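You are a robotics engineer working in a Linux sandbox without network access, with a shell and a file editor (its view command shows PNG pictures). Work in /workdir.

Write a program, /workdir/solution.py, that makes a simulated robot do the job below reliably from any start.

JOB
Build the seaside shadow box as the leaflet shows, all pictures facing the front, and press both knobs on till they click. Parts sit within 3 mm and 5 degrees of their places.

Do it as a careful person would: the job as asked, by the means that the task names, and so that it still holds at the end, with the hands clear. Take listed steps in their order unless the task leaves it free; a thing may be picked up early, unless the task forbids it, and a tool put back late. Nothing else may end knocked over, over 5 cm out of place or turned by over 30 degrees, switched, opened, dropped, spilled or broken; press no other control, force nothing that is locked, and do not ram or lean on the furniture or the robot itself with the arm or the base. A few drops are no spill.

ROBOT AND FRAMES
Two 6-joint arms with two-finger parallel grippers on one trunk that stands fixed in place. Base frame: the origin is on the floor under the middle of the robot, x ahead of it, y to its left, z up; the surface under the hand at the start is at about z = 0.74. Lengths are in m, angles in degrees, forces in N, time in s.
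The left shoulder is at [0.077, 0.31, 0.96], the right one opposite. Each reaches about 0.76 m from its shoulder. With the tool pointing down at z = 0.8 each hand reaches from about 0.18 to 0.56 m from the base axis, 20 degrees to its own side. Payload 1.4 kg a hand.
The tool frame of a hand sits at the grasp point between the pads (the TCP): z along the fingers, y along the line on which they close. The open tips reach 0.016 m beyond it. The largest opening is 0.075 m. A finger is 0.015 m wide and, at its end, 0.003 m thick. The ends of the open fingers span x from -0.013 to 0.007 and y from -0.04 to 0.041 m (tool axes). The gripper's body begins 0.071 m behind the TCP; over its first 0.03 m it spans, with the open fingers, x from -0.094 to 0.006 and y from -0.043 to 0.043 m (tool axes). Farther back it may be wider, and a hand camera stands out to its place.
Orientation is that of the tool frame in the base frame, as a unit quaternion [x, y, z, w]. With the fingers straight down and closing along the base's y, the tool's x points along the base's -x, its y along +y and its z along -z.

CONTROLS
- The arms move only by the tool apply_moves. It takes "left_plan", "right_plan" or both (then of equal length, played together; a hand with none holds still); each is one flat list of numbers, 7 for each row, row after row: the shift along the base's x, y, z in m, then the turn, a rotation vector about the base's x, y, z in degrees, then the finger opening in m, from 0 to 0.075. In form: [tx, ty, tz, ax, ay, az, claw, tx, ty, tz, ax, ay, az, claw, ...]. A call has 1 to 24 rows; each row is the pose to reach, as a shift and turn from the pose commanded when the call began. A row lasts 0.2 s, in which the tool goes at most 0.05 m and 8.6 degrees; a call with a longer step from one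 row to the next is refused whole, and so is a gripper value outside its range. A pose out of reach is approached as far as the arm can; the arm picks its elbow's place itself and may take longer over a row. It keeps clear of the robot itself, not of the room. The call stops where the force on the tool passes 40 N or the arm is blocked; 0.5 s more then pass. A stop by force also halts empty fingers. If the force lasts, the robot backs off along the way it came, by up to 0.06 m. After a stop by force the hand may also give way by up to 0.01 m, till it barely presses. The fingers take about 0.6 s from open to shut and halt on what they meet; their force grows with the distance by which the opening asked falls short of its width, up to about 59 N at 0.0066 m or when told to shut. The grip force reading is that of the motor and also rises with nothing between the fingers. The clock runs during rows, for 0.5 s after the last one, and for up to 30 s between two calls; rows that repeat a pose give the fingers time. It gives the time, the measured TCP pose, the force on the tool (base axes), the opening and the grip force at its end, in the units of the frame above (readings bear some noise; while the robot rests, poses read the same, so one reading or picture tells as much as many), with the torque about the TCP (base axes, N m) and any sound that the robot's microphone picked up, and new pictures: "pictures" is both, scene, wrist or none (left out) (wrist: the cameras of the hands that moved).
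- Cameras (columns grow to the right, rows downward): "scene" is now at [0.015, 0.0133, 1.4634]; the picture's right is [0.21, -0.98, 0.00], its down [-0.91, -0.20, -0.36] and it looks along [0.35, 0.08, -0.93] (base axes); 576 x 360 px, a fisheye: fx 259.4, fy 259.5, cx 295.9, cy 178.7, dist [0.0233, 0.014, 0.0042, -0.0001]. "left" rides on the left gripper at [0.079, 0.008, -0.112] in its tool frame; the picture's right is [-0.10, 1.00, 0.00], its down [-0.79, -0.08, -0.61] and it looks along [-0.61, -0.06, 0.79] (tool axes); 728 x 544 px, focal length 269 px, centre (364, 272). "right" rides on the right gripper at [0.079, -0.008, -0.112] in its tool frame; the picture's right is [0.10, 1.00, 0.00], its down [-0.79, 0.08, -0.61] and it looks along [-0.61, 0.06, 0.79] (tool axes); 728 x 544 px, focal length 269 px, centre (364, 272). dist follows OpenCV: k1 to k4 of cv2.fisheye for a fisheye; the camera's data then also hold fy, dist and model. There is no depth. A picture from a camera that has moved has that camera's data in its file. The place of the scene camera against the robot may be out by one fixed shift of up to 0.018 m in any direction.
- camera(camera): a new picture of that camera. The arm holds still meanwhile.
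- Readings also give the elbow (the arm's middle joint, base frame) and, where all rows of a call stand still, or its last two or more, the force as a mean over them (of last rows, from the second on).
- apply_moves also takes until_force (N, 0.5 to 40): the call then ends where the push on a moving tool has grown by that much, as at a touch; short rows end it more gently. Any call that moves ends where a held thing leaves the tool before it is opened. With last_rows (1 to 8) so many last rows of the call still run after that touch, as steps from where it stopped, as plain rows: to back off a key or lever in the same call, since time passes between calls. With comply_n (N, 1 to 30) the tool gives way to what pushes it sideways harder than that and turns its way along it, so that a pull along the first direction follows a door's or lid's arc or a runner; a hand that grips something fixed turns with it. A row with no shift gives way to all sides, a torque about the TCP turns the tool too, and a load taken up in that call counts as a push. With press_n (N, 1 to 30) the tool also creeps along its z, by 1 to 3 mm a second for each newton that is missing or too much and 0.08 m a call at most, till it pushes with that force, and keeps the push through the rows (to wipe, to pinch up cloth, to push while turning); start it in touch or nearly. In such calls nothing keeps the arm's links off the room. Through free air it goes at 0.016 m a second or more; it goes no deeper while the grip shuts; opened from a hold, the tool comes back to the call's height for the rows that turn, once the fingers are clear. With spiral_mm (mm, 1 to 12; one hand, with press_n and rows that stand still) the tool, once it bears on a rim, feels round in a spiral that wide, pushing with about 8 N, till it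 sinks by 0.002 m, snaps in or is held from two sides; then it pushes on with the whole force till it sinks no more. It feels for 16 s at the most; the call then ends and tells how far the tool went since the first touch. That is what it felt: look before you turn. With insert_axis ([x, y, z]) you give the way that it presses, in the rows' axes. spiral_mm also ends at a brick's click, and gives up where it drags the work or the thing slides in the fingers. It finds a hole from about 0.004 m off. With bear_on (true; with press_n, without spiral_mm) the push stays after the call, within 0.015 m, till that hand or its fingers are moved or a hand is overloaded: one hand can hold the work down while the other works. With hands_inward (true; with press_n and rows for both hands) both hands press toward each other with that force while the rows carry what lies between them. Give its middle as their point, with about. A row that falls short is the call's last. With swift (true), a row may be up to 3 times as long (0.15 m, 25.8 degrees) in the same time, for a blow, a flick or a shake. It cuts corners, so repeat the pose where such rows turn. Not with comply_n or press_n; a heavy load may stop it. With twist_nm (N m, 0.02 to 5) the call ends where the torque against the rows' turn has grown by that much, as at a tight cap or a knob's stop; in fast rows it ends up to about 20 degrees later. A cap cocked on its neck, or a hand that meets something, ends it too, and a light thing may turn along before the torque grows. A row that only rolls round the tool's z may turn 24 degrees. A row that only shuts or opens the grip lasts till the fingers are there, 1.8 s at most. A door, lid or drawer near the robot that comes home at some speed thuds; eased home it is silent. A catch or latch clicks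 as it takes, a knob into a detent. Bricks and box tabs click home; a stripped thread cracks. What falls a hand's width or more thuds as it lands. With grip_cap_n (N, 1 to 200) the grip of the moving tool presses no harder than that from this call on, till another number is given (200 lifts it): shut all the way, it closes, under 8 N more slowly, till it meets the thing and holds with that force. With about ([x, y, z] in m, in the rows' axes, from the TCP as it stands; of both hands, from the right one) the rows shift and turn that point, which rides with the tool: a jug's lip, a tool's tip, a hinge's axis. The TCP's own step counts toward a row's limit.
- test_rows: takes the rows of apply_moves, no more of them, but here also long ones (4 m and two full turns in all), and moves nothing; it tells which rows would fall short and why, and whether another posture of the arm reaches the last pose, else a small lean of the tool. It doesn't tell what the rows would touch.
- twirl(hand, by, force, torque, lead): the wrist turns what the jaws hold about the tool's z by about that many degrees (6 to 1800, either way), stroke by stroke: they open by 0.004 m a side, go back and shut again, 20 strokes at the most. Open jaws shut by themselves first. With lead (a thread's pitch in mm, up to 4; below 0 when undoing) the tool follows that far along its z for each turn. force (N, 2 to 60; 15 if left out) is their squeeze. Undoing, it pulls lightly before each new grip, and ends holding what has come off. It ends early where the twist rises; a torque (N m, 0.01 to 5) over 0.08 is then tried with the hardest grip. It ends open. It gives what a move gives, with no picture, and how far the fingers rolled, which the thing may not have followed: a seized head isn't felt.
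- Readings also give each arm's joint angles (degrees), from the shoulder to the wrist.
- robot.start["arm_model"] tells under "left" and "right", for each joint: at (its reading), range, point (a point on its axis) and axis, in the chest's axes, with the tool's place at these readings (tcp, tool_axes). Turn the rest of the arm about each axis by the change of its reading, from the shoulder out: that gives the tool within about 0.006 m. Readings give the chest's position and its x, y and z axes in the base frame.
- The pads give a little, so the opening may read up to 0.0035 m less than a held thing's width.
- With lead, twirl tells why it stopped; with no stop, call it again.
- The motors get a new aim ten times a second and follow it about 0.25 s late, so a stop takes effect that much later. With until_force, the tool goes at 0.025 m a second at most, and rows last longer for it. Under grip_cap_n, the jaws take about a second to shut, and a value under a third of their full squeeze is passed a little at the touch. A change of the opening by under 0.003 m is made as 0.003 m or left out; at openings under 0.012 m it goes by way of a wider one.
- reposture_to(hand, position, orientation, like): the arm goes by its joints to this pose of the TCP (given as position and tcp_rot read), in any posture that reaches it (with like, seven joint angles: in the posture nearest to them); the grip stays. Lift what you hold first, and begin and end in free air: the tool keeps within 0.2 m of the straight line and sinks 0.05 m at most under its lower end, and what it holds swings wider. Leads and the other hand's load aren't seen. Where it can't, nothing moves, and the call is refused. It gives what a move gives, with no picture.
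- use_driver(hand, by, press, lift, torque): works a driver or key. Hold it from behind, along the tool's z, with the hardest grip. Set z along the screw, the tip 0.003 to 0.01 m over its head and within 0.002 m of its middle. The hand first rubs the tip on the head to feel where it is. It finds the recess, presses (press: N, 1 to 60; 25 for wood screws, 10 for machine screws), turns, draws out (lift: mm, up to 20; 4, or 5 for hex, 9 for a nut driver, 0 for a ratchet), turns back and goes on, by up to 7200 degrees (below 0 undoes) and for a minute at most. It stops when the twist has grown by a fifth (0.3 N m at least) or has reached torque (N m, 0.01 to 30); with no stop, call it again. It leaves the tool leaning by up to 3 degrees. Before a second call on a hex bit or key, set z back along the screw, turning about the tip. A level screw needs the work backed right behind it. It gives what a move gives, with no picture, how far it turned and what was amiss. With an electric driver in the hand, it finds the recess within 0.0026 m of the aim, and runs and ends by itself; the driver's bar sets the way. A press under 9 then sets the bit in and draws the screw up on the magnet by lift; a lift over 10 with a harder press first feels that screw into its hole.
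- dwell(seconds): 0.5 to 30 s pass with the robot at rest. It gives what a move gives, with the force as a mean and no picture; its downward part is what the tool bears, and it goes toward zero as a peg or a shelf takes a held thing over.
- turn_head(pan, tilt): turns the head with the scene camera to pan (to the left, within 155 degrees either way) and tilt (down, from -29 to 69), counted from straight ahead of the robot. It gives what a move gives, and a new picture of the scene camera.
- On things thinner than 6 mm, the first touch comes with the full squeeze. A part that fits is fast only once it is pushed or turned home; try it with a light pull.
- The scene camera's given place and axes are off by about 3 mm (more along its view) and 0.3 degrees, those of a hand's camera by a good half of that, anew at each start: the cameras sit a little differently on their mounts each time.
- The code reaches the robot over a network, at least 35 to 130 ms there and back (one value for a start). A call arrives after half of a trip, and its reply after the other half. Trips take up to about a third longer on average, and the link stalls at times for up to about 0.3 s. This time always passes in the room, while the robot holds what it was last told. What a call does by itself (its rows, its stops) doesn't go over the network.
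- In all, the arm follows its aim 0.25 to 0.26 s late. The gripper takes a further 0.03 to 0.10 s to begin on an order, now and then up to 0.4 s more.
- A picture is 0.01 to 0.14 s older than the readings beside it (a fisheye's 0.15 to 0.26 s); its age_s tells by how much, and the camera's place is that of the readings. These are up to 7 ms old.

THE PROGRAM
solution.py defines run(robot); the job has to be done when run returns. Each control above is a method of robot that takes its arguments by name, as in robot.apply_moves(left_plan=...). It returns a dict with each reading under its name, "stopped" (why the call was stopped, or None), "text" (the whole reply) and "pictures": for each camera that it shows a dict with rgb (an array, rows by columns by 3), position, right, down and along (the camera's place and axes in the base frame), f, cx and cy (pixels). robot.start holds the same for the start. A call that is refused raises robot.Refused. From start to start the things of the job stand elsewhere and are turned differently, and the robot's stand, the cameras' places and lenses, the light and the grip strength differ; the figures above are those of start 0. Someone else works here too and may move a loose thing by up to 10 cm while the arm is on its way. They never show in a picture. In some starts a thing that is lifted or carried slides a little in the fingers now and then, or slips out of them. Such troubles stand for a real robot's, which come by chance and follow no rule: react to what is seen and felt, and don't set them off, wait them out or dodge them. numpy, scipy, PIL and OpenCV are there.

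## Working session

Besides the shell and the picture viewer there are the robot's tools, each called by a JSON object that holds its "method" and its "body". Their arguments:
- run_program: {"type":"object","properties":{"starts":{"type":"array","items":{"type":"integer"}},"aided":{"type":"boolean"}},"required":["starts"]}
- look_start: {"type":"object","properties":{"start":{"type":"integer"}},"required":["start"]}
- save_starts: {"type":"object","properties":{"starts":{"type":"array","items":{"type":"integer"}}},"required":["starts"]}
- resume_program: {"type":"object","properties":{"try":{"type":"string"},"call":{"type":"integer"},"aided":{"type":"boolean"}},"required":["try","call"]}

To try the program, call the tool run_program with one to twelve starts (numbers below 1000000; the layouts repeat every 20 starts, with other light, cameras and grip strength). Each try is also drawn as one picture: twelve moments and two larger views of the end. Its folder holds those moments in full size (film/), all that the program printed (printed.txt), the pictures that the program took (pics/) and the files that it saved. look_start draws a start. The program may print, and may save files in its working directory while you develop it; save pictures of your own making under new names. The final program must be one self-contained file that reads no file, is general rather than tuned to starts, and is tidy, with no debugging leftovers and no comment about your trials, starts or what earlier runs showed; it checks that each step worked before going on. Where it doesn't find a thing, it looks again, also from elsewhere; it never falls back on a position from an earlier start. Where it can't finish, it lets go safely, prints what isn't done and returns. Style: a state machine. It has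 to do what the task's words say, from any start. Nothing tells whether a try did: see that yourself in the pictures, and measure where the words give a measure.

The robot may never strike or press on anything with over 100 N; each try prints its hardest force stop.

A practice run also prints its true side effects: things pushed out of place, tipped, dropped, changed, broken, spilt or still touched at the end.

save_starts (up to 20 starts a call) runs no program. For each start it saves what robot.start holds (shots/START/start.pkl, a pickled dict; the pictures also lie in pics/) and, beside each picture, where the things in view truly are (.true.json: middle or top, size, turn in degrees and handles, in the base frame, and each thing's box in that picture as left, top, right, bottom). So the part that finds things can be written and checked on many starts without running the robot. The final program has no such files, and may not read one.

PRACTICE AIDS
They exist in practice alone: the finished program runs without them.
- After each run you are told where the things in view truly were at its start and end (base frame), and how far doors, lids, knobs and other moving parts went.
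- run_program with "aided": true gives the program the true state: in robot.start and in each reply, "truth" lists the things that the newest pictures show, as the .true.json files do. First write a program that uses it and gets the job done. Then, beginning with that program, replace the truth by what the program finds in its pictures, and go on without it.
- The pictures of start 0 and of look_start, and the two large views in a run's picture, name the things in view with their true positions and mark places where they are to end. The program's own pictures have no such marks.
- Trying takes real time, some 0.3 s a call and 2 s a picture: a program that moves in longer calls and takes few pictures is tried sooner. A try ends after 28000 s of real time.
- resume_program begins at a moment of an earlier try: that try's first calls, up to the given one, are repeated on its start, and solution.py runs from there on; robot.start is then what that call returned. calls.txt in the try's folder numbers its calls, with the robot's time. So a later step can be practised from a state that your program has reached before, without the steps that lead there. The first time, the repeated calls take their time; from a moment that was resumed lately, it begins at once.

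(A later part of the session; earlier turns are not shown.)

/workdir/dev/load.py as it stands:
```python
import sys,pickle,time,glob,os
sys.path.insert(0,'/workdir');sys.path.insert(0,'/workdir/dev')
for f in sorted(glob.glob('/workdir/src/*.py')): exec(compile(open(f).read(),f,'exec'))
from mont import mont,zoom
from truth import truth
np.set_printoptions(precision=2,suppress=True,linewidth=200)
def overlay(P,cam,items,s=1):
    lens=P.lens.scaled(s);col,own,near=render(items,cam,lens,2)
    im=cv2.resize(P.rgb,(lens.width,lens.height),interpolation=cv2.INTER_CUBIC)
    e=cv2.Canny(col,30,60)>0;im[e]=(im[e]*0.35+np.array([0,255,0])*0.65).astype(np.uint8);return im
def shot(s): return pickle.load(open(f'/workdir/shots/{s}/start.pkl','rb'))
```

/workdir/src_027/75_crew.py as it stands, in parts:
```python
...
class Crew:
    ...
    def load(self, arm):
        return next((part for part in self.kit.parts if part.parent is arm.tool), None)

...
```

```bash
cd /workdir && sed -n 440,562p runs/027_start47/log.txt | cut -c1-200
```

```text
 329 1036 STATE pick left side panel x0 lean-15 yaw180
 331 1044   reach left (0.428 0.197 0.869) (1.3 -0.3 0.4)(0.0 -0.0 -0.1) q (15 30 91 57 77 -70) off (-0.4 0.2 0.3 -3.9 -1.2 -1.0) w28.5
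 332 1045   look#97L cutout board  500:0.84:0.85 d3.3 (-2.2 -0.8 -0.9)(-0.3 0.4 0.3) err(-1 -1 -1) y-0.1 t0/0 
 332 1045   settle 0 (-0.7 -1.1 -1.0)(-0.3 0.3 0.1) -> (-0.7 -1.1 -1.0)(-0.3 0.3 0.1)
 333 1047   glide (-0.7 0.4 0.6)(0.1 0.0 -0.0) w28.5 F(0.0 0.4 0.7) T(-0.01 0.00 0.01)
 334 1049   look#98L cutout board  500:0.83:0.82 d1.6 (0.4 -0.2 0.0)(-0.1 0.1 -0.2) err(-1 -1 -1) y-0.1 t0/0 
 339 1053   settle 5 (-0.5 -1.1 -1.5)(-0.0 0.1 -0.2) -> (0.2 -0.4 0.2)(0.7 0.1 -0.1)
 340 1054   jaws 2.9 (0.4 -0.5 -0.1)(0.2 0.1 -0.0) F(-1.7 0.3 0.1) T(-0.02 -0.06 0.00)
 341 1058   glide (-0.5 0.1 0.1)(0.2 -0.0 0.1) w2.9 F(-0.1 -0.3 -1.6) T(-0.02 -0.02 -0.01)
 341 1058 STATE carry left side panel 
 343 1070   reach left (0.251 -0.067 0.966) (0.0 -2.0 -1.7)(-0.0 -0.1 0.0) q (61 30 69 70 93 9) off (-0.4 0.1 0.3 -4.0 -1.3 -1.0) w2.9
 344 1072   look#99L box  500:0.95:0.84 d3.4 (-0.2 -0.9 1.2)(-0.2 0.2 0.1) err(-1 -1 0) y0.4 t0/0 BAD:beach huts 197:0.39
 345 1080   reach right (0.257 -0.263 0.944) (-0.1 0.9 2.4)(0.1 -0.6 0.2) q (-4 2 115 72 68 -12) off (-0.2 -0.3 -0.2 -2.2 0.4 -0.6) w74.9
 346 1081   look#100R box  500:0.96:0.93 d2.5 (-2.9 3.2 -1.2)(0.3 0.6 0.2) err(-1 -1 0) y0.4 t0/0 
 346 1082     spot left side panel 500:0.94 d7.2 (-1.8 -0.3 -0.9)(-0.1 -0.1 -0.1) err(-1 -1 -1) y0.3 t0/1 => (-1.9 2.3 129.2)(0.3 0.3 -0.1)
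 346 1082 STATE insert left side panel in hand (1.3 -0.0 0.4)(0.0 -0.1 0.0) eyes 2
 347 1084   settle 1 (2.0 -2.2 -3.2)(-0.3 -0.3 0.1) -> (0.9 0.2 -1.0)(0.3 -0.4 0.1)
 348 1087   glide (-0.3 0.5 -1.2)(0.3 0.3 0.2) w2.9 F(1.2 -2.6 0.0) T(0.04 0.06 -0.03)
 348 1087   settle 0 (-0.8 0.9 -2.2)(0.3 0.3 0.2) -> (-0.8 0.9 -2.2)(0.3 0.3 0.2)
 349 1088   look#101R box  500:0.94:0.93 d0.2 (-0.0 0.0 -0.0)(0.0 0.0 -0.0) err(-1 -1 0) y0.4 t0/0 
 349 1088     spot left side panel 500:0.97 d1.1 (0.4 0.4 -0.1)(0.2 0.1 0.0) err(-2 -2 -1) y0.2 t0/0 => (1.3 -0.5 98.0)(-0.1 -0.3 -0.2)
 350 1090   look#102L box  500:0.97:0.82 d1.3 (-0.3 -0.2 0.1)(-0.0 0.0 0.0) err(-1 -1 0) y0.4 t0/0 BAD:beach huts 201:0.38
 350 1090     spot left side panel 500:0.90 d1.1 (0.0 -0.0 0.2)(-0.0 -0.0 0.0) err(-2 -1 -1) y0.3 t0/0 => (1.4 0.5 97.7)(-0.0 -0.2 -0.1)
 356 1099   settle 6 (-1.3 -0.4 -2.7)(0.0 0.2 0.1) -> (-0.7 0.0 -0.1)(0.2 0.0 -0.2)
 357 1100    down (-1.2 -0.2 87.2)(-0.1 1.0 0.1) F(0.1 0.8 -0.4) T(0.02 0.03 -0.06)
 358 1108    push (2, 0.6) (-1.4 0.0 78.7)(0.1 0.8 0.1) F(0.6 -0.5 -0.1) T(-0.04 0.00 0.01)
 359 1110    down (-0.5 -0.6 66.2)(-0.1 0.3 -0.1) F(0.3 -0.9 -0.4) T(0.01 -0.01 0.04)
 360 1112    down (-0.8 -0.4 52.2)(-0.1 -0.1 0.0) F(-0.1 0.1 -0.5) T(-0.01 0.05 -0.03)
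 361 1113    down (-1.3 -1.0 37.2)(0.1 0.9 -0.2) F(-0.9 1.0 0.1) T(0.03 0.06 -0.03)
 362 1115    down (-0.4 -1.8 24.0)(-0.2 0.0 -0.1) F(0.2 -1.6 -0.3) T(-0.02 0.08 0.01)
 363 1117    down (-1.2 -1.2 10.0)(0.1 0.9 -0.0) F(-2.2 2.3 0.9) T(-0.14 -0.05 -0.01)
 364 1118    down (-1.1 -1.5 7.4)(0.1 0.7 -0.0) F(0.4 -1.0 1.0) T(-0.13 -0.04 0.00)
 365 1120    down (-1.0 -1.8 5.3)(0.1 0.8 -0.0) F(-0.6 0.2 0.9) T(-0.11 -0.03 0.01)
 366 1122    down (-0.8 -1.0 1.0)(0.2 0.4 0.1) F(1.2 -1.0 0.0) T(0.01 0.08 -0.03)
 367 1123    down (-0.5 -0.7 -0.2)(0.2 0.5 0.1) F(-2.5 2.9 2.7) T(-0.20 -0.13 0.01)
 368 1126    push (3, 0.0) (-0.6 -0.3 -0.2)(0.1 0.3 0.1) F(-0.6 0.1 4.4) T(-0.13 -0.12 0.05)
 369 1129    relax (-0.1 -1.0 0.0)(0.1 0.2 0.1) F(-0.6 -0.5 -0.7) T(-0.06 -0.07 0.01)
 369 1129   lowered (0, 0) h0.0
 369 1129 STATE release left side panel 
 370 1131   jaws 28.2 (-0.0 -0.0 -0.1)(0.0 -0.0 -0.0) F(-0.1 0.1 0.1) T(0.02 0.00 0.01)
 371 1133   glide (1.1 -0.5 2.3)(0.1 -0.1 0.0) w28.2 F(-0.4 -0.2 -1.5) T(-0.03 -0.01 -0.01)
 371 1133 STATE inspect left side panel 
 372 1134   look#103R box  500:0.93:0.93 d0.8 (-0.2 -0.3 -0.0)(0.0 -0.0 -0.1) err(-1 -2 0) y0.4 t0/0 
 372 1134     spot left side panel 500:0.99 d1.5 (0.3 0.0 -0.4)(0.2 0.1 0.1) err(-2 -1 -0) y0.4 t0/0 => (0.2 0.0 -0.4)(0.2 0.1 0.0)
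 373 1135   look#104L box  500:0.95:0.69 d2.4 (-0.4 0.2 0.6)(-0.0 0.2 0.2) err(-1 -2 0) y0.4 t0/0 BAD:beach huts 213:0.22,wave 341:0.12,pier 245:0.19
 373 1135     spot left side panel 358:0.87 d1.2 (0.0 0.3 0.0)(0.0 0.0 -0.1) err(-2 -1 -0) y0.4 t0/0 => (0.2 0.2 -0.4)(0.2 0.1 -0.1)
 373 1135 STATE straighten right side panel 
 373 1135 STATE pick big wheel x0 lean0 yaw-0
 375 1141   reach left (0.299 0.010 0.872) (-0.3 0.7 1.6)(0.7 0.1 -0.1) q (56 32 89 65 91 -85) off (-0.3 0.2 0.3 -4.0 -1.3 -1.1) w28.2
 376 1143   look#105L box  500:0.83:0.83 d3.2 (1.1 0.2 -0.5)(0.0 -0.1 -0.1) err(-1 -2 0) y0.4 t0/0 BAD:wave 420:0.11
 376 1143   settle 0 (-0.6 -1.1 1.7)(0.6 0.1 -0.3) -> (-0.6 -1.1 1.7)(0.6 0.1 -0.3)
 377 1145   glide (-0.2 -1.4 -0.5)(-0.2 -0.2 0.2) w28.2 F(0.8 -0.9 1.6) T(-0.02 0.04 -0.02)
 378 1146   look#106L box  500:0.84:0.81 d1.5 (0.2 -0.3 -0.1)(-0.1 -0.1 0.0) err(-1 -2 0) y0.4 t0/0 BAD:wave 431:0.13
 382 1150   settle 4 (0.5 -3.0 -2.2)(-0.2 -0.2 0.2) -> (0.0 0.7 -0.6)(0.9 0.0 0.0)
 383 1152   jaws 2.9 (0.0 -0.3 -0.2)(0.0 0.3 0.1) F(-0.8 1.3 -0.0) T(-0.05 0.00 -0.01)
 383 1152 STATE insert big wheel in hand (-0.1 0.0 0.7)(-0.1 -0.2 -0.0) eyes 1
 384 1153    relax (0.0 2.0 0.1)(2.9 -0.0 -0.1) F(-1.1 1.0 0.4) T(-0.02 -0.03 0.01)
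 384 1153   lowered (0, 0) h0.1
 385 1155   look#107L box  500:0.83:0.80 d2.8 (-0.3 0.2 0.1)(0.0 0.0 0.0) err(-1 -2 0) y0.4 t0/0 BAD:wave 489:0.08
 385 1155     spot big wheel 176:0.84 d1.7 (-0.0 -0.0 0.0)(-0.0 -0.3 -0.0) err(-1 -2 -1) y0.4 t3/3 => (0.6 -0.3 -0.4)(2.8 -0.3 -0.0)
 385 1155 STATE release big wheel 
 386 1157    down (0.3 0.8 0.5)(0.2 0.0 0.0) F(2.6 -3.3 0.4) T(0.03 0.03 0.02)
 386 1157   settle 1 (0.0 0.0 0.0)(2.8 -0.3 0.0) -> (-0.3 1.1 -0.9)(0.2 0.0 -0.0)
 387 1159   jaws 5.8 (0.1 -0.0 0.0)(-0.0 0.1 -0.0) F(0.7 -1.5 -0.2) T(0.00 0.03 0.01)
 388 1160   look#108L box  500:0.84:0.79 d1.2 (0.1 -0.5 0.2)(-0.1 0.0 0.0) err(-1 -2 0) y0.4 t0/0 BAD:wave 500:0.16
 390 1164   settle 2 (0.9 -0.9 -0.0)(0.1 -0.2 0.0) -> (-0.6 -0.4 -1.5)(0.1 0.0 -0.4)
 391 1165   jaws 27.8 (0.1 0.9 -0.7)(-0.1 -0.0 0.4) F(-0.4 0.5 -0.3) T(-0.02 -0.01 -0.05)
 392 1167   glide (0.2 -1.8 -0.1)(-0.3 0.1 -0.1) w27.8 F(0.1 0.7 -1.5) T(-0.04 -0.02 0.00)
 392 1167 STATE inspect big wheel 
 393 1168   look#109L box  500:0.86:0.84 d2.5 (-0.0 -0.2 0.1)(-0.0 0.0 -0.1) err(-1 -2 0) y0.4 t0/0 BAD:wave 412:0.15
 393 1168     lean big wheel (0.0 -0.0 -0.0)(2.3 -0.0 -0.2) err(-2 -2 -1) y0.2 t2/2
 393 1168     spot big wheel 186:1.00 d2.4 (0.0 -0.0 -0.0)(2.3 -0.0 -0.2) err(-2 -2 -1) y0.2 t2/2 => (0.0 -0.0 -0.0)(2.3 -0.0 -0.2)
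 393 1168 STATE straighten right side panel 
 393 1168 STATE pick big wheel x0 lean0 yaw-0
 394 1171   reach left (0.299 0.009 0.872) (0.2 -0.6 -1.0)(0.0 -0.1 0.1) q (55 31 89 65 91 -86) off (-0.3 0.2 0.3 -4.0 -1.3 -1.1) w27.8
 395 1173   look#110L box  500:0.84:0.83 d0.9 (-0.0 0.7 -0.2)(0.1 0.0 0.0) err(-1 -2 0) y0.4 t0/0 BAD:wave 439:0.14
 396 1173   settle 1 (0.8 -2.9 -0.6)(-0.3 -0.1 0.1) -> (0.3 -1.3 -3.3)(-0.1 0.1 -0.0)
 397 1175   glide (-0.6 -0.7 -2.1)(-0.2 -0.1 0.1) w27.8 F(0.3 0.7 1.3) T(0.01 -0.01 -0.04)
 398 1177   look#111L box  500:0.83:0.81 d1.5 (-0.3 -0.0 -0.1)(-0.1 -0.1 -0.1) err(-1 -2 0) y0.4 t0/0 BAD:wave 426:0.12
 400 1179   settle 2 (0.7 -2.6 -4.0)(-0.2 -0.1 0.0) -> (1.0 0.6 1.4)(0.8 -0.3 0.1)
 401 1182   jaws 2.9 (-0.2 -0.1 -0.5)(0.0 -0.0 0.0) F(0.2 -0.8 -0.0) T(-0.01 0.01 -0.02)
 401 1182 STATE insert big wheel in hand (-0.7 0.0 -0.9)(-0.1 -0.3 -0.0) eyes 1
 402 1183    relax (0.0 1.5 -0.1)(3.1 -0.0 0.1) F(0.0 -0.4 0.2) T(0.00 0.00 -0.02)
 402 1183   lowered (0, 0) h-0.1
 403 1184   look#112L box  500:0.85:0.80 d2.8 (-0.4 -0.1 0.2)(-0.0 0.1 0.0) err(-1 -2 0) y0.4 t0/0 BAD:wave 491:0.11
 403 1184     spot big wheel 168:0.87 d1.7 (-0.4 0.0 0.0)(-0.0 0.1 -0.0) err(-1 -1 -1) y0.6 t3/3 => (0.4 -0.2 -0.5)(3.0 -0.0 0.1)
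 403 1184 STATE release big wheel 
 404 1187    down (-1.0 0.8 0.2)(0.3 0.3 0.1) F(2.2 -3.7 -0.2) T(0.05 0.01 -0.04)
 404 1187   settle 1 (0.0 0.0 0.0)(3.0 -0.0 -0.1) -> (-1.3 1.0 -0.7)(0.3 0.3 -0.1)
 405 1189   jaws 6.1 (0.8 1.4 -1.1)(-0.5 -0.0 -0.1) F(1.6 -2.7 -0.9) T(0.02 0.06 0.01)
 406 1190   look#113L box  500:0.82:0.80 d1.3 (0.1 -0.5 0.1)(-0.1 -0.0 0.0) err(-1 -2 0) y0.4 t0/0 BAD:wave 500:0.17
 407 1192   settle 1 (0.5 -2.7 -0.9)(-0.3 0.2 -0.2) -> (0.5 0.1 -0.1)(-0.2 -0.7 -2.2)
 408 1194   jaws 28.2 (0.0 0.0 0.0)(-0.0 0.0 0.0) F(-0.7 1.6 0.4) T(-0.04 0.03 0.00)
 409 1195   glide (-0.1 -1.6 -0.4)(-0.3 0.1 0.0) w28.2 F(-0.4 -0.4 -2.4) T(0.00 0.01 0.03)
 409 1195 STATE inspect big wheel 
 410 1197   look#114L box  500:0.84:0.83 d2.4 (0.2 0.1 0.1)(0.0 0.0 -0.1) err(-1 -2 0) y0.4 t0/0 BAD:wave 390:0.22
 410 1197     spot big wheel 316:0.72 d2.4 (0.1 -0.1 0.1)(-2.6 -0.1 0.3) err(-2 -2 -1) y0.7 t3/3 => (0.1 -0.1 0.1)(-2.6 -0.1 0.3)
 410 1197 STATE straighten right side panel 
 410 1197 STATE pick big wheel x0 lean0 yaw-0
 411 1199   reach left (0.294 0.015 0.872) (1.0 -2.5 -2.0)(-0.5 -0.1 -0.5) q (56 25 98 57 91 -85) off (-0.3 0.2 0.4 -4.0 -1.3 -1.0) w28.2
 412 1201   look#115L box  500:0.82:0.83 d1.0 (0.4 -0.4 -0.2)(-0.0 0.1 0.1) err(-1 -2 0) y0.4 t0/0 BAD:wave 373:0.20
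 413 1201   settle 1 (0.9 -4.3 -2.1)(-0.5 -0.3 -0.2) -> (0.1 -0.5 -1.1)(-0.0 -0.2 0.1)
 414 1203   glide (0.4 0.6 2.3)(0.3 -0.1 0.1) w28.2 F(-1.8 2.5 0.3) T(0.00 -0.07 0.04)
 415 1205   look#116L box  500:0.82:0.80 d1.7 (0.1 1.0 -1.0)(0.2 0.0 0.1) err(-1 -2 0) y0.4 t0/0 BAD:wave 397:0.16
 420 1209   settle 5 (0.8 -1.7 -0.2)(-0.0 -0.1 0.2) -> (-0.2 -0.0 0.1)(0.2 -0.0 0.2)
 421 1212   jaws 2.9 (-0.2 -0.1 0.0)(0.1 0.1 -0.0) F(-0.5 0.7 0.7) T(-0.02 0.00 0.01)
 421 1212 STATE insert big wheel in hand (0.4 0.0 -0.1)(-0.0 -0.2 -0.0) eyes 1
 422 1213    relax (-0.7 0.3 0.2)(-2.5 0.1 -0.1) F(-1.2 1.0 -0.2) T(-0.01 -0.01 0.01)
 422 1213   lowered (0, 0) h0.2
 423 1216   look#117L box  500:0.83:0.77 d2.9 (-1.1 -0.5 0.6)(-0.1 -0.0 -0.2) err(-1 -2 0) y0.4 t0/0 BAD:wave 474:0.21
 423 1216     spot big wheel 186:0.83 d1.7 (0.5 -0.1 -0.0)(-0.1 -0.5 0.1) err(-2 -1 -1) y0.7 t3/2 => (0.8 -0.8 -0.3)(-2.6 -0.5 0.2)
 423 1216 STATE release big wheel 
 424 1218    down (0.5 1.8 -0.2)(0.2 -0.1 -0.2) F(-2.6 1.6 0.8) T(0.01 -0.01 -0.03)
 424 1218   settle 1 (0.0 0.0 0.0)(-2.6 -0.5 -0.2) -> (-0.3 2.6 -0.1)(0.2 -0.1 0.2)
 425 1220   jaws 6.1 (-0.3 0.4 0.2)(0.0 -0.1 0.0) F(-1.6 2.4 0.1) T(0.03 -0.02 -0.04)
 426 1222   look#118L box  500:0.82:0.81 d1.1 (0.6 0.2 -0.0)(0.0 0.0 0.1) err(-1 -2 0) y0.4 t0/0 BAD:wave 500:0.25
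 428 1224   settle 2 (0.1 -1.0 0.7)(0.1 -0.2 0.2) -> (-1.1 -0.5 -0.7)(0.0 0.2 0.1)
 429 1226   jaws 28.2 (0.1 -0.0 0.3)(0.0 -0.5 -0.1) F(0.3 -0.9 -0.1) T(0.02 -0.05 0.02)
 430 1227   glide (-0.4 0.0 1.8)(0.1 -0.0 0.1) w28.2 F(-0.1 -0.2 -1.2) T(-0.04 0.00 0.01)
 430 1227 STATE inspect big wheel 
 431 1229   look#119L box  500:0.81:0.82 d2.6 (0.3 0.1 0.3)(-0.0 -0.0 -0.1) err(-1 -2 0) y0.4 t0/0 BAD:wave 458:0.17
 431 1229     spot big wheel 230:0.90 d2.4 (-0.1 -0.0 -0.9)(1.9 -0.7 -0.3) err(-2 -2 -2) y0.1 t2/2 => (-0.1 -0.0 -0.9)(1.9 -0.7 -0.3)
 431 1229 STATE pick right side panel x0 lean-15 yaw-0
```

```bash
cd /workdir && sed -n 470,545p runs/027_start49/log.txt | cut -c1-200; grep -n "big wheel" runs/027_start49/log.txt | grep -v STATE | cut -c1-200 | tail -20
```

```text
 363 1122 STATE pick sky x0 lean-15 yaw-0
 365 1129   reach right (0.537 -0.292 0.868) (-0.7 -0.5 1.4)(0.1 -0.0 0.1) q (1 47 63 66 74 -89) off (-0.3 -0.1 -0.1 2.9 0.7 2.1) w27.8
 366 1131   look#103R panel board  500:0.92:0.89 d3.5 (3.9 1.3 -0.9)(0.3 -0.4 -0.1) err(-1 3 -1) y-0.4 t0/0 
 367 1132   settle 1 (-3.0 -1.2 1.4)(-0.1 0.3 0.0) -> (-1.6 -0.4 1.2)(0.1 0.1 -0.3)
 368 1134   glide (0.9 1.0 -2.8)(0.3 0.0 0.0) w27.8 F(-0.7 -0.1 0.4) T(0.01 -0.01 0.01)
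 369 1135   look#104R panel board  500:0.87:0.86 d1.4 (0.6 -0.1 -0.1)(-0.0 -0.1 -0.1) err(-1 3 -1) y-0.4 t0/0 
 372 1138   settle 3 (1.0 1.0 -4.5)(0.5 0.1 -0.1) -> (-0.3 -0.5 -0.7)(-0.2 0.2 -0.2)
 373 1141   jaws 3.1 (0.0 0.4 1.0)(-0.2 0.1 -0.1) F(-3.3 -0.0 0.1) T(-0.04 0.00 -0.06)
 374 1145   glide (-0.1 -2.2 5.7)(-0.8 -0.0 0.1) w3.1 F(0.4 0.4 -1.9) T(0.00 0.00 -0.02)
 374 1145 STATE carry sky 
 374 1145   reach right (0.422 -0.043 0.967) NO WAY
 376 1159   reach left (0.186 0.480 0.990) (-2.1 -0.4 -2.7)(0.5 0.3 -0.1) q (-55 -4 105 77 91 -1) off (-0.3 0.0 0.4 1.2 -1.7 0.2) w28.1
 378 1170   reach right (0.422 -0.043 0.967) (1.1 0.1 2.4)(-0.3 -0.7 -0.1) q (36 34 63 67 85 -19) off (-0.2 -0.2 -0.1 3.1 0.5 2.2) w3.1
 379 1171   look#105R box  500:0.84:0.84 d3.3 (-2.0 -1.2 2.1)(-0.2 0.4 0.0) err(-1 2 0) y-0.5 t0/0 
 381 1185   reach left (0.334 0.036 0.865) (0.1 -1.2 2.2)(-0.5 0.0 -0.0) q (41 7 133 9 96 91) off (-0.3 0.0 0.4 1.2 -1.7 0.2) w28.1
 382 1186   look#106L box  500:0.93:0.98 d3.8 (1.5 -0.8 -0.6)(-0.1 -0.5 -0.2) err(-1 2 0) y-0.5 t0/0 
 382 1187     spot sky 500:1.00 d14.3 (-1.6 0.9 0.3)(0.5 0.0 0.1) err(-1 2 -1) y-0.4 t1/1 => (2.0 1.7 125.9)(0.5 -1.2 0.1)
 382 1187 STATE insert sky in hand (-1.1 -0.0 -0.4)(0.6 0.0 -0.2) eyes 2
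 383 1189   settle 1 (2.1 1.7 0.1)(0.5 -1.2 -0.1) -> (0.2 0.2 1.2)(0.2 -0.5 -0.1)
 384 1192   glide (0.3 0.7 -0.6)(0.2 0.0 0.0) w3.1 F(5.5 4.3 0.6) T(0.00 0.02 -0.03)
 384 1192   settle 0 (0.3 0.9 -1.6)(0.2 0.0 0.0) -> (0.3 0.9 -1.6)(0.2 0.0 0.0)
 385 1193   look#107L box  500:0.94:0.98 d0.3 (0.0 0.0 -0.0)(0.0 0.0 0.0) err(-1 2 0) y-0.5 t0/0 
 385 1193     spot sky 500:0.99 d1.6 (-0.1 -0.4 -0.7)(-0.1 0.0 0.2) err(0 1 -1) y-0.3 t0/0 => (0.0 0.5 96.9)(0.1 0.1 0.2)
 386 1195   look#108R box  500:0.78:0.80 d0.8 (-0.2 0.5 -0.2)(-0.1 0.1 -0.1) err(-1 2 0) y-0.5 t0/0 
 386 1195     spot sky 495:0.82 d0.7 (-0.1 -0.3 -0.0)(-0.2 -0.0 0.0) err(-0 1 -1) y-0.3 t0/0 => (0.5 -0.3 96.8)(0.0 -0.0 0.2)
 386 1195   settle 0 (0.6 -0.2 -1.8)(0.0 -0.0 -0.2) -> (0.6 -0.2 -1.8)(0.0 -0.0 -0.2)
 387 1197    down (-1.8 -0.5 90.6)(-0.0 -0.2 0.0) F(-0.8 0.0 0.5) T(0.01 0.01 0.01)
 388 1206    push (2, 0.6) (0.5 -0.1 81.6)(-0.2 -0.6 0.3) F(2.4 1.9 0.7) T(-0.01 0.00 -0.01)
 389 1208    down (0.4 -0.5 64.6)(-0.1 -0.3 0.0) F(1.1 0.5 -0.5) T(0.01 -0.02 0.01)
 390 1209    down (0.4 0.1 49.1)(0.1 0.1 0.4) F(1.1 2.4 0.7) T(-0.02 0.01 -0.02)
 391 1211    down (0.1 -0.3 35.4)(-0.3 -0.6 0.1) F(-0.8 -0.7 0.0) T(0.01 0.00 0.01)
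 392 1213    down (0.2 -0.6 19.5)(-0.1 0.1 0.1) F(1.7 2.0 -0.5) T(-0.03 0.01 -0.03)
 393 1215    down (0.1 -0.9 7.0)(-0.3 -0.5 0.1) F(-1.5 0.5 0.8) T(-0.03 0.00 0.00)
 394 1217    down (0.2 -0.9 3.2)(-0.4 -0.7 0.1) F(1.5 1.1 0.1) T(0.01 0.04 -0.03)
 395 1219    down (-0.3 -0.6 0.0)(-0.1 -0.2 0.1) F(1.2 1.2 2.7) T(0.12 -0.04 0.02)
 396 1221    relax (-0.2 -1.5 0.0)(-0.1 -0.3 0.3) F(0.6 -0.2 0.7) T(0.02 0.03 0.00)
 396 1221   lowered (0, 0) h0.0
 396 1221 STATE release sky 
 397 1223   jaws 16.1 (-0.2 -0.0 -0.0)(0.1 -0.1 0.1) F(1.8 1.3 -0.1) T(0.02 0.01 -0.01)
 398 1225   glide (1.0 -0.3 1.3)(-0.1 0.1 -0.1) w16.1 F(-0.1 -1.3 -1.0) T(0.02 0.00 0.02)
 398 1225 STATE inspect sky 
 399 1226   look#109L box  500:0.92:0.97 d1.9 (-0.2 0.2 0.1)(0.0 -0.0 0.0) err(-0 3 0) y-0.5 t0/0 
 399 1227     spot sky 463:0.98 d2.5 (0.3 0.0 0.5)(1.3 0.1 0.2) err(-2 3 0) y-0.3 t1/0 => (0.2 0.0 0.5)(1.3 0.1 0.2)
 400 1228   look#110R box  500:0.79:0.79 d2.6 (-0.5 -2.1 0.8)(-0.1 0.1 0.1) err(-1 3 0) y-0.5 t0/0 
 400 1228     spot sky 500:0.53 d1.4 (-0.1 0.5 -0.8)(-0.6 -0.1 -0.2) err(-1 3 -0) y-0.5 t1/0 => (0.1 0.5 -0.3)(0.7 0.0 0.0)
 400 1228 STATE straighten pane 
 400 1228 STATE pick big wheel x0 lean0 yaw-0
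 400 1228   reach left (0.404 -0.030 0.872) NO WAY
 402 1236   reach right (0.186 -0.480 0.990) (0.4 -2.4 -2.4)(-0.3 0.6 -0.0) q (-57 -3 104 76 89 -4) off (-0.2 -0.1 -0.0 3.1 0.6 2.1) w16.1
 404 1242   reach left (0.404 -0.030 0.872) (0.8 -1.2 -0.3)(-0.3 -0.2 0.1) q (40 47 63 67 91 92) off (-0.3 0.1 0.3 1.1 -1.5 0.1) w16.1
 405 1244   look#111L box  500:0.86:0.88 d2.6 (-0.4 -0.9 0.1)(-0.0 -0.2 0.0) err(-1 3 0) y-0.5 t0/0 BAD:big wheel 259:0.29
 405 1244   settle 0 (2.1 -1.3 -0.6)(-0.2 0.0 0.1) -> (2.1 -1.3 -0.6)(-0.2 0.0 0.1)
 406 1245   glide (1.0 -0.2 -0.0)(-0.1 -0.1 0.0) w16.1 F(0.2 -0.6 0.5) T(0.00 0.02 0.03)
 407 1247   look#112L box  500:0.83:0.85 d1.4 (-0.2 -0.3 -0.2)(-0.0 -0.0 -0.1) err(-1 3 0) y-0.5 t0/0 BAD:big wheel 309:0.31
 411 1251   settle 4 (1.2 -0.8 -2.4)(0.0 0.1 -0.0) -> (0.6 -0.3 0.4)(-0.2 -0.0 -0.1)
 412 1253   jaws 2.9 (0.2 -0.9 -1.5)(0.2 0.1 -0.0) F(0.0 -0.3 0.1) T(0.03 -0.02 -0.01)
 412 1253 STATE insert big wheel in hand (-0.8 0.0 1.0)(0.0 -0.2 0.0) eyes 1
 413 1254    relax (-0.1 0.5 0.0)(2.1 -0.1 -0.0) F(-1.8 1.3 -0.5) T(0.00 -0.01 0.02)
 413 1254   lowered (0, 0) h0.0
 414 1255   look#113L box  500:0.88:0.90 d2.9 (1.1 -0.3 0.1)(0.0 -0.1 -0.1) err(-1 2 0) y-0.5 t0/0 
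 414 1255     spot big wheel 178:0.86 d1.7 (0.7 -0.3 0.0)(-0.3 -0.4 0.0) err(-1 2 -2) y-0.5 t2/2 => (0.1 0.0 -0.0)(1.9 -0.4 0.1)
 414 1255 STATE release big wheel 
 415 1257    down (0.6 0.3 0.8)(0.3 -0.4 -0.1) F(-2.0 2.0 -0.4) T(0.00 -0.02 0.01)
 415 1257   settle 1 (0.0 0.0 0.0)(1.9 -0.4 -0.0) -> (0.5 0.2 -0.8)(0.3 -0.4 0.1)
 416 1260   jaws 6.0 (-0.1 -0.0 0.2)(-0.2 0.1 -0.0) F(-2.6 2.3 -0.2) T(-0.01 -0.04 -0.03)
 417 1261   look#114L box  500:0.89:0.90 d0.9 (0.5 -0.4 0.0)(-0.1 -0.0 -0.1) err(-1 2 0) y-0.5 t0/0 
 420 1266   settle 3 (-0.3 -0.7 -0.8)(0.3 -0.3 -0.1) -> (-0.2 -0.3 1.7)(0.5 -0.4 1.1)
 421 1267   jaws 15.9 (0.1 0.9 0.3)(-0.2 -0.1 0.3) F(0.1 -0.2 -0.2) T(-0.02 0.00 -0.02)
 422 1269   glide (-0.5 -2.2 2.0)(-0.5 -0.0 -0.1) w15.9 F(-0.5 -0.7 -1.2) T(-0.03 -0.03 0.01)
 422 1269 STATE inspect big wheel 
 423 1271   look#115L box  500:0.87:0.91 d2.6 (-0.4 0.3 0.5)(0.1 -0.0 0.0) err(-1 2 0) y-0.5 t0/0 
 423 1271     spot big wheel 277:0.97 d2.4 (0.0 0.1 -0.3)(2.0 -0.6 0.5) err(-1 2 -1) y0.0 t2/2 => (0.0 0.1 -0.3)(2.0 -0.6 0.5)
 423 1271 STATE pick pane x0 lean-15 yaw-0
 425 1278   reach right (0.483 -0.290 0.869) (-0.1 -0.7 0.7)(0.4 -0.0 0.1) q (1 34 84 59 74 -88) off (-0.2 -0.1 -0.0 3.2 0.6 2.1) w28.1
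 426 1280   look#116R panel board  500:0.98:0.96 d3.9 (0.6 -0.6 -1.3)(-0.0 -0.1 0.2) err(-1 2 -1) y-0.5 t0/0 
 426 1280   settle 0 (0.4 0.2 -0.7)(0.4 0.1 0.4) -> (0.4 0.2 -0.7)(0.4 0.1 0.4)
340: 267  862     spot big wheel 500:0.82 d8.6 (0.5 -0.1 -0.5)(-0.1 -0.1 -0.0) err(-1 3 -1) y-0.4 t1/1 => (0.3 -0.3 93.8)(0.3 0.9 -0.0)
346: 269  869     spot big wheel 297:0.86 d1.4 (0.3 -0.1 0.3)(0.1 0.0 -0.1) err(-1 2 -1) y-0.3 t0/1 => (-0.4 -0.2 16.1)(0.1 0.3 0.1)
348: 270  871     spot big wheel 177:0.95 d0.6 (-0.0 -0.1 0.0)(-0.1 0.1 0.1) err(-1 2 -1) y-0.1 t1/1 => (-0.7 -0.8 16.1)(0.0 0.6 0.2)
355: 277  890     spot big wheel 254:0.77 d1.2 (-0.5 -0.0 0.0)(-0.0 0.4 -0.1) err(-1 2 -1) y-0.6 t1/0 => (0.2 0.3 0.3)(-0.1 0.4 -0.2)
357: 278  893     spot big wheel 176:0.95 d0.7 (0.1 0.1 0.0)(0.1 -0.1 0.1) err(-1 2 -0) y-0.4 t0/0 => (-0.0 -0.3 0.4)(0.1 0.4 -0.1)
367: 283  903     spot big wheel 293:0.84 d2.3 (-0.0 0.2 0.2)(1.6 0.5 -0.1) err(-1 2 -0) y-0.4 t2/2 => (-0.1 0.2 0.3)(1.6 0.5 -0.1)
369: 284  905     spot big wheel 152:0.88 d0.7 (-0.1 -0.2 -0.2)(0.3 -0.2 0.4) err(-1 2 -1) y-0.0 t2/2 => (-0.1 0.1 0.1)(1.9 0.3 0.3)
380: 289  926     lean big wheel (-0.0 -0.0 -0.0)(1.6 -0.0 -0.2) err(-1 2 -1) y-0.5 t2/2
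520: 405 1244   look#111L box  500:0.86:0.88 d2.6 (-0.4 -0.9 0.1)(-0.0 -0.2 0.0) err(-1 3 0) y-0.5 t0/0 BAD:big wheel 259:0.29
523: 407 1247   look#112L box  500:0.83:0.85 d1.4 (-0.2 -0.3 -0.2)(-0.0 -0.0 -0.1) err(-1 3 0) y-0.5 t0/0 BAD:big wheel 309:0.31
530: 414 1255     spot big wheel 178:0.86 d1.7 (0.7 -0.3 0.0)(-0.3 -0.4 0.0) err(-1 2 -2) y-0.5 t2/2 => (0.1 0.0 -0.0)(1.9 -0.4 0.1)
541: 423 1271     spot big wheel 277:0.97 d2.4 (0.0 0.1 -0.3)(2.0 -0.6 0.5) err(-1 2 -1) y0.0 t2/2 => (0.0 0.1 -0.3)(2.0 -0.6 0.5)
599: 471 1411     lean big wheel (0.0 -0.0 0.0)(1.8 0.0 -0.0) err(-1 2 -1) y-0.5 t2/2
```

```bash
cd /workdir && cat dev/lk.py && cat dev/fin.py && ls runs | tr '\n' ' ' && python3 - <<'E'
import pickle
d=pickle.load(open('runs/027_start47/snaps.pkl','rb'))
print([t for t in d['looks'][108]['truth'] if 'wheel' in t['name']])
E
```

```text
"""usage: lk.py RUN LOOK[,LOOK..] [crop x0,y0,x1,y1] : picture beside overlay after refit"""
exec(open('/workdir/dev/load.py').read())
import json
from PIL import Image
_d=open('/workdir/dev/dbg.py').read()
exec(_d[_d.index('def f3'):_d.index('TNAME')]);exec(_d[_d.index('def unsnap'):_d.index('def wrap_method')])
class R0:
    def __init__(s,start): s.start=start
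def open_run(run):
    d=glob.glob(f'/workdir/runs/*{run}')[-1];S=pickle.load(open(d+'/snaps.pkl','rb'))
    st=dict(S['start']);st['pictures']={c:dict(json.load(open(f'{d}/pics/000_{c}.json')),rgb=np.zeros((544,728,3),np.uint8)) for c in('left','right')}
    S['files']=sorted((f for f in glob.glob(d+'/pics/*.png') if '/000_' not in f),key=lambda f:int(os.path.basename(f).split('_')[0]))
    assert len(S['files'])==len(S['looks']),(len(S['files']),len(S['looks']))
    return Job(R0(st)),S
def get_view(job,S,n):
    s=S['looks'][n];unsnap(job,s);side,c=list(s['shot'].items())[0]
    fs=[S['files'][n]]
    c=dict(c,rgb=np.array(Image.open(fs[0]).convert('RGB')))
    N={t.name:t for t in job.belief.things};N[None]=None;main=[(x[0],[N[n] for n in x[1:]]) for x in s['steps']]
    if side=='scene': return View(job.belief,overhead_picture(c)[0],job.head),main
    return View(job.belief,hand_picture(c),job.arms[side].camera,job.screens),main
if __name__=='__main__':
    job,S=open_run(sys.argv[1]);rows=[]
    box=[int(x) for x in sys.argv[3].split(',')] if len(sys.argv)>3 else [200,130,530,420]
    for n in map(int,sys.argv[2].split(',')):
        v,main=get_view(job,S,n);m=[getattr(job,f)(v,*a) for f,a in main];print(n,[vars(x) if isinstance(x,Match) else x for x in m])
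        k=min(10,760/(box[2]-box[0]));o=overlay(v.picture,v.camera.pose(),[t.item() for t in job.kit.things()]+v.screens(),k)
        raw=cv2.resize(v.picture.rgb,o.shape[1::-1],interpolation=cv2.INTER_CUBIC);sl=np.s_[int(box[1]*k):int(box[3]*k),int(box[0]*k):int(box[2]*k)]
        rows.append(np.hstack([raw[sl],o[sl]]))
    Image.fromarray(np.vstack(rows)).save('/workdir/v/a.png')
"""final truth of each part against its seat (aided runs)"""
import sys
src=open('/workdir/dev/lk.py').read().split("if __name__")[0]
exec(src);exec(_d[_d.index('TNAME ='):_d.index('def vs_truth')])
for run in sys.argv[1:]:
    job,S=open_run(run);print('==',run)
    last={}
    for s in S['looks']:
        T={}
        for t in s['truth'] or []: T.setdefault(t['name'],[]).append(t)
        if 'shadow box frame' not in T: continue
        unsnap(job,s);b=T['shadow box frame'][0];B=job.kit.box.pose()
        yaw=heading(B)+wrap(b['yaw']-heading(B),180);Bt=shift(*b['centre'][:2],TABLE_Z)@turn('z',yaw)
        for p in job.kit.parts:
            if p not in job.todo and TNAME.get(p.name,p.name) in T:
                k=p.mesh.packed().corners;c=apply(p.seat,(k.min(0)+k.max(0))/2)
                e=min(((apply(inverse(Bt),t['centre'])-c)*1000 for t in T[TNAME.get(p.name,p.name)]),key=np.linalg.norm)
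                t=min(T[TNAME.get(p.name,p.name)],key=lambda t:np.linalg.norm(apply(inverse(Bt),t['centre'])-c))
                if np.linalg.norm(e)<30: last.setdefault(p.name,[]).append(np.r_[e,t['tilt']])
    for n,v in last.items(): v=np.array(v);print('%-17s'%n,v[-1].round(1),'mean',v.mean(0).round(1),'max tilt',v[:,3].max())
print(t)
002_start1 003_start0 004_start7 005_start2 006_start10 007_start0 008_start0 008_start1 008_start2 008_start3 008_start4 008_start5 008_start6 008_start7 008_start8 008_start9 009_start0 009_start1 009_start2 009_start3 010_start0 010_start2 011_start0 011_start2 012_start0 012_start1 012_start2 012_start3 013_start0 013_start1 013_start2 013_start3 013_start4 013_start5 013_start6 013_start7 014_start0 015_start7 016_start0 016_start3 017_start0 018_start1 018_start2 018_start4 018_start6 019_start6 020_start6 021_start15 021_start4 021_start6 021_start9 022_start10 022_start4 022_start8 022_start9 023_start9 024_start11 024_start12 024_start13 024_start14 024_start16 024_start17 024_start18 024_start9 025_start13 026_start19 026_start21 026_start29 026_start31 026_start33 026_start36 026_start37 026_start38 027_start40 027_start42 027_start43 027_start44 027_start45 027_start46 027_start47 027_start49 027_start50 027_start55 027_start58 027_start59 [{'name': 'big wheel cutout', 'centre': [0.3, 0.014, 0.797], 'size': [0.058, 0.004, 0.087], 'yaw': 38.0, 'tilt': 0, 'foot_top_z': [0.753, 0.84]}]
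```

```bash
cd /workdir && cat > dev/tl.py <<'E'
"""true tilt history of a cutout by state: tl.py NAME RUNS"""
import sys,pickle,glob
name=sys.argv[1]
for pat in sys.argv[2:]:
  for d in sorted(glob.glob(f'/workdir/runs/{pat}*')):
    try: S=pickle.load(open(d+'/snaps.pkl','rb'))
    except Exception: continue
    log=[l.split() for l in open(d+'/log.txt') if ' STATE ' in l]
    st=[(int(l[0]),l[3],' '.join(l[4:6])[:7].replace(' ','')) for l in log]
    out=[];on=False;last=None
    for s in S['looks']:
        cur=[x for x in st if x[0]<s['call']]
        if not cur: continue
        cur=cur[-1]
        if cur[1]=='release' and cur[2].startswith(name[:3] if name!='wheel' else 'big'): on=True
        t=[t for t in s['truth'] or [] if name in t['name']]
        if on and t:
            key=(cur[1],cur[2])
            mine=cur[2].startswith(name[:3] if name!='wheel' else 'big')
            if t[0]['tilt']!=last or (mine and cur[1]=='release'):
                out.append('%s.%s=%d'%(cur[1][:4],cur[2][:4],t[0]['tilt']));last=t[0]['tilt']
    print(d[-11:],' '.join(out))
E
python3 dev/tl.py wheel 024 026 027; python3 dev/tl.py lighthouse 026 027
```

```text
024_start11 
024_start12 
024_start13 
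024_start14 
024_start16 
024_start17 
024_start18 
/024_start9 
026_start19 
026_start21 
026_start29 
026_start31 
026_start33 
026_start36 
026_start37 
026_start38 
027_start40 rele.bigw=0
027_start42 rele.bigw=0
027_start43 rele.bigw=0
027_start44 rele.bigw=1 insp.bigw=0
027_start45 rele.bigw=2 insp.bigw=1 insp.left=0
027_start46 rele.bigw=0 insp.bigw=2 rele.bigw=0
027_start47 rele.bigw=0 insp.bigw=2 inse.bigw=3 rele.bigw=0 insp.bigw=2 inse.bigw=3 rele.bigw=1 insp.bigw=3 inse.bigw=2 rele.bigw=0 insp.bigw=2 insp.sky=3 insp.pane=4 carr.topf=5
027_start49 rele.bigw=0 insp.bigw=2 insp.sky=3 inse.bigw=2 rele.bigw=0 insp.bigw=2 pick.back=3
027_start50 rele.bigw=0 insp.bigw=5 rele.bigw=0
027_start55 rele.bigw=0 insp.bigw=2 rele.bigw=0
027_start58 rele.bigw=0 insp.bigw=2 insp.righ=3 insp.sky=5 rele.bigw=0
027_start59 rele.bigw=0 insp.bigw=2 insp.righ=4 inse.bigw=2 rele.bigw=3 insp.bigw=5 rele.bigw=2 insp.bigw=3 rele.bigw=0
026_start19 
026_start21 
026_start29 
026_start31 
026_start33 
026_start36 
026_start37 
026_start38 
027_start40 rele.ligh=0
027_start42 rele.ligh=0
027_start43 rele.ligh=1 insp.ligh=3 inse.ligh=1 rele.ligh=0
027_start44 rele.ligh=0
027_start45 rele.ligh=0
027_start46 rele.ligh=0
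027_start47 rele.ligh=2 insp.ligh=0
027_start49 rele.ligh=0
027_start50 rele.ligh=0
027_start55 rele.ligh=0
027_start58 rele.ligh=0
027_start59 rele.ligh=1 insp.ligh=0
```

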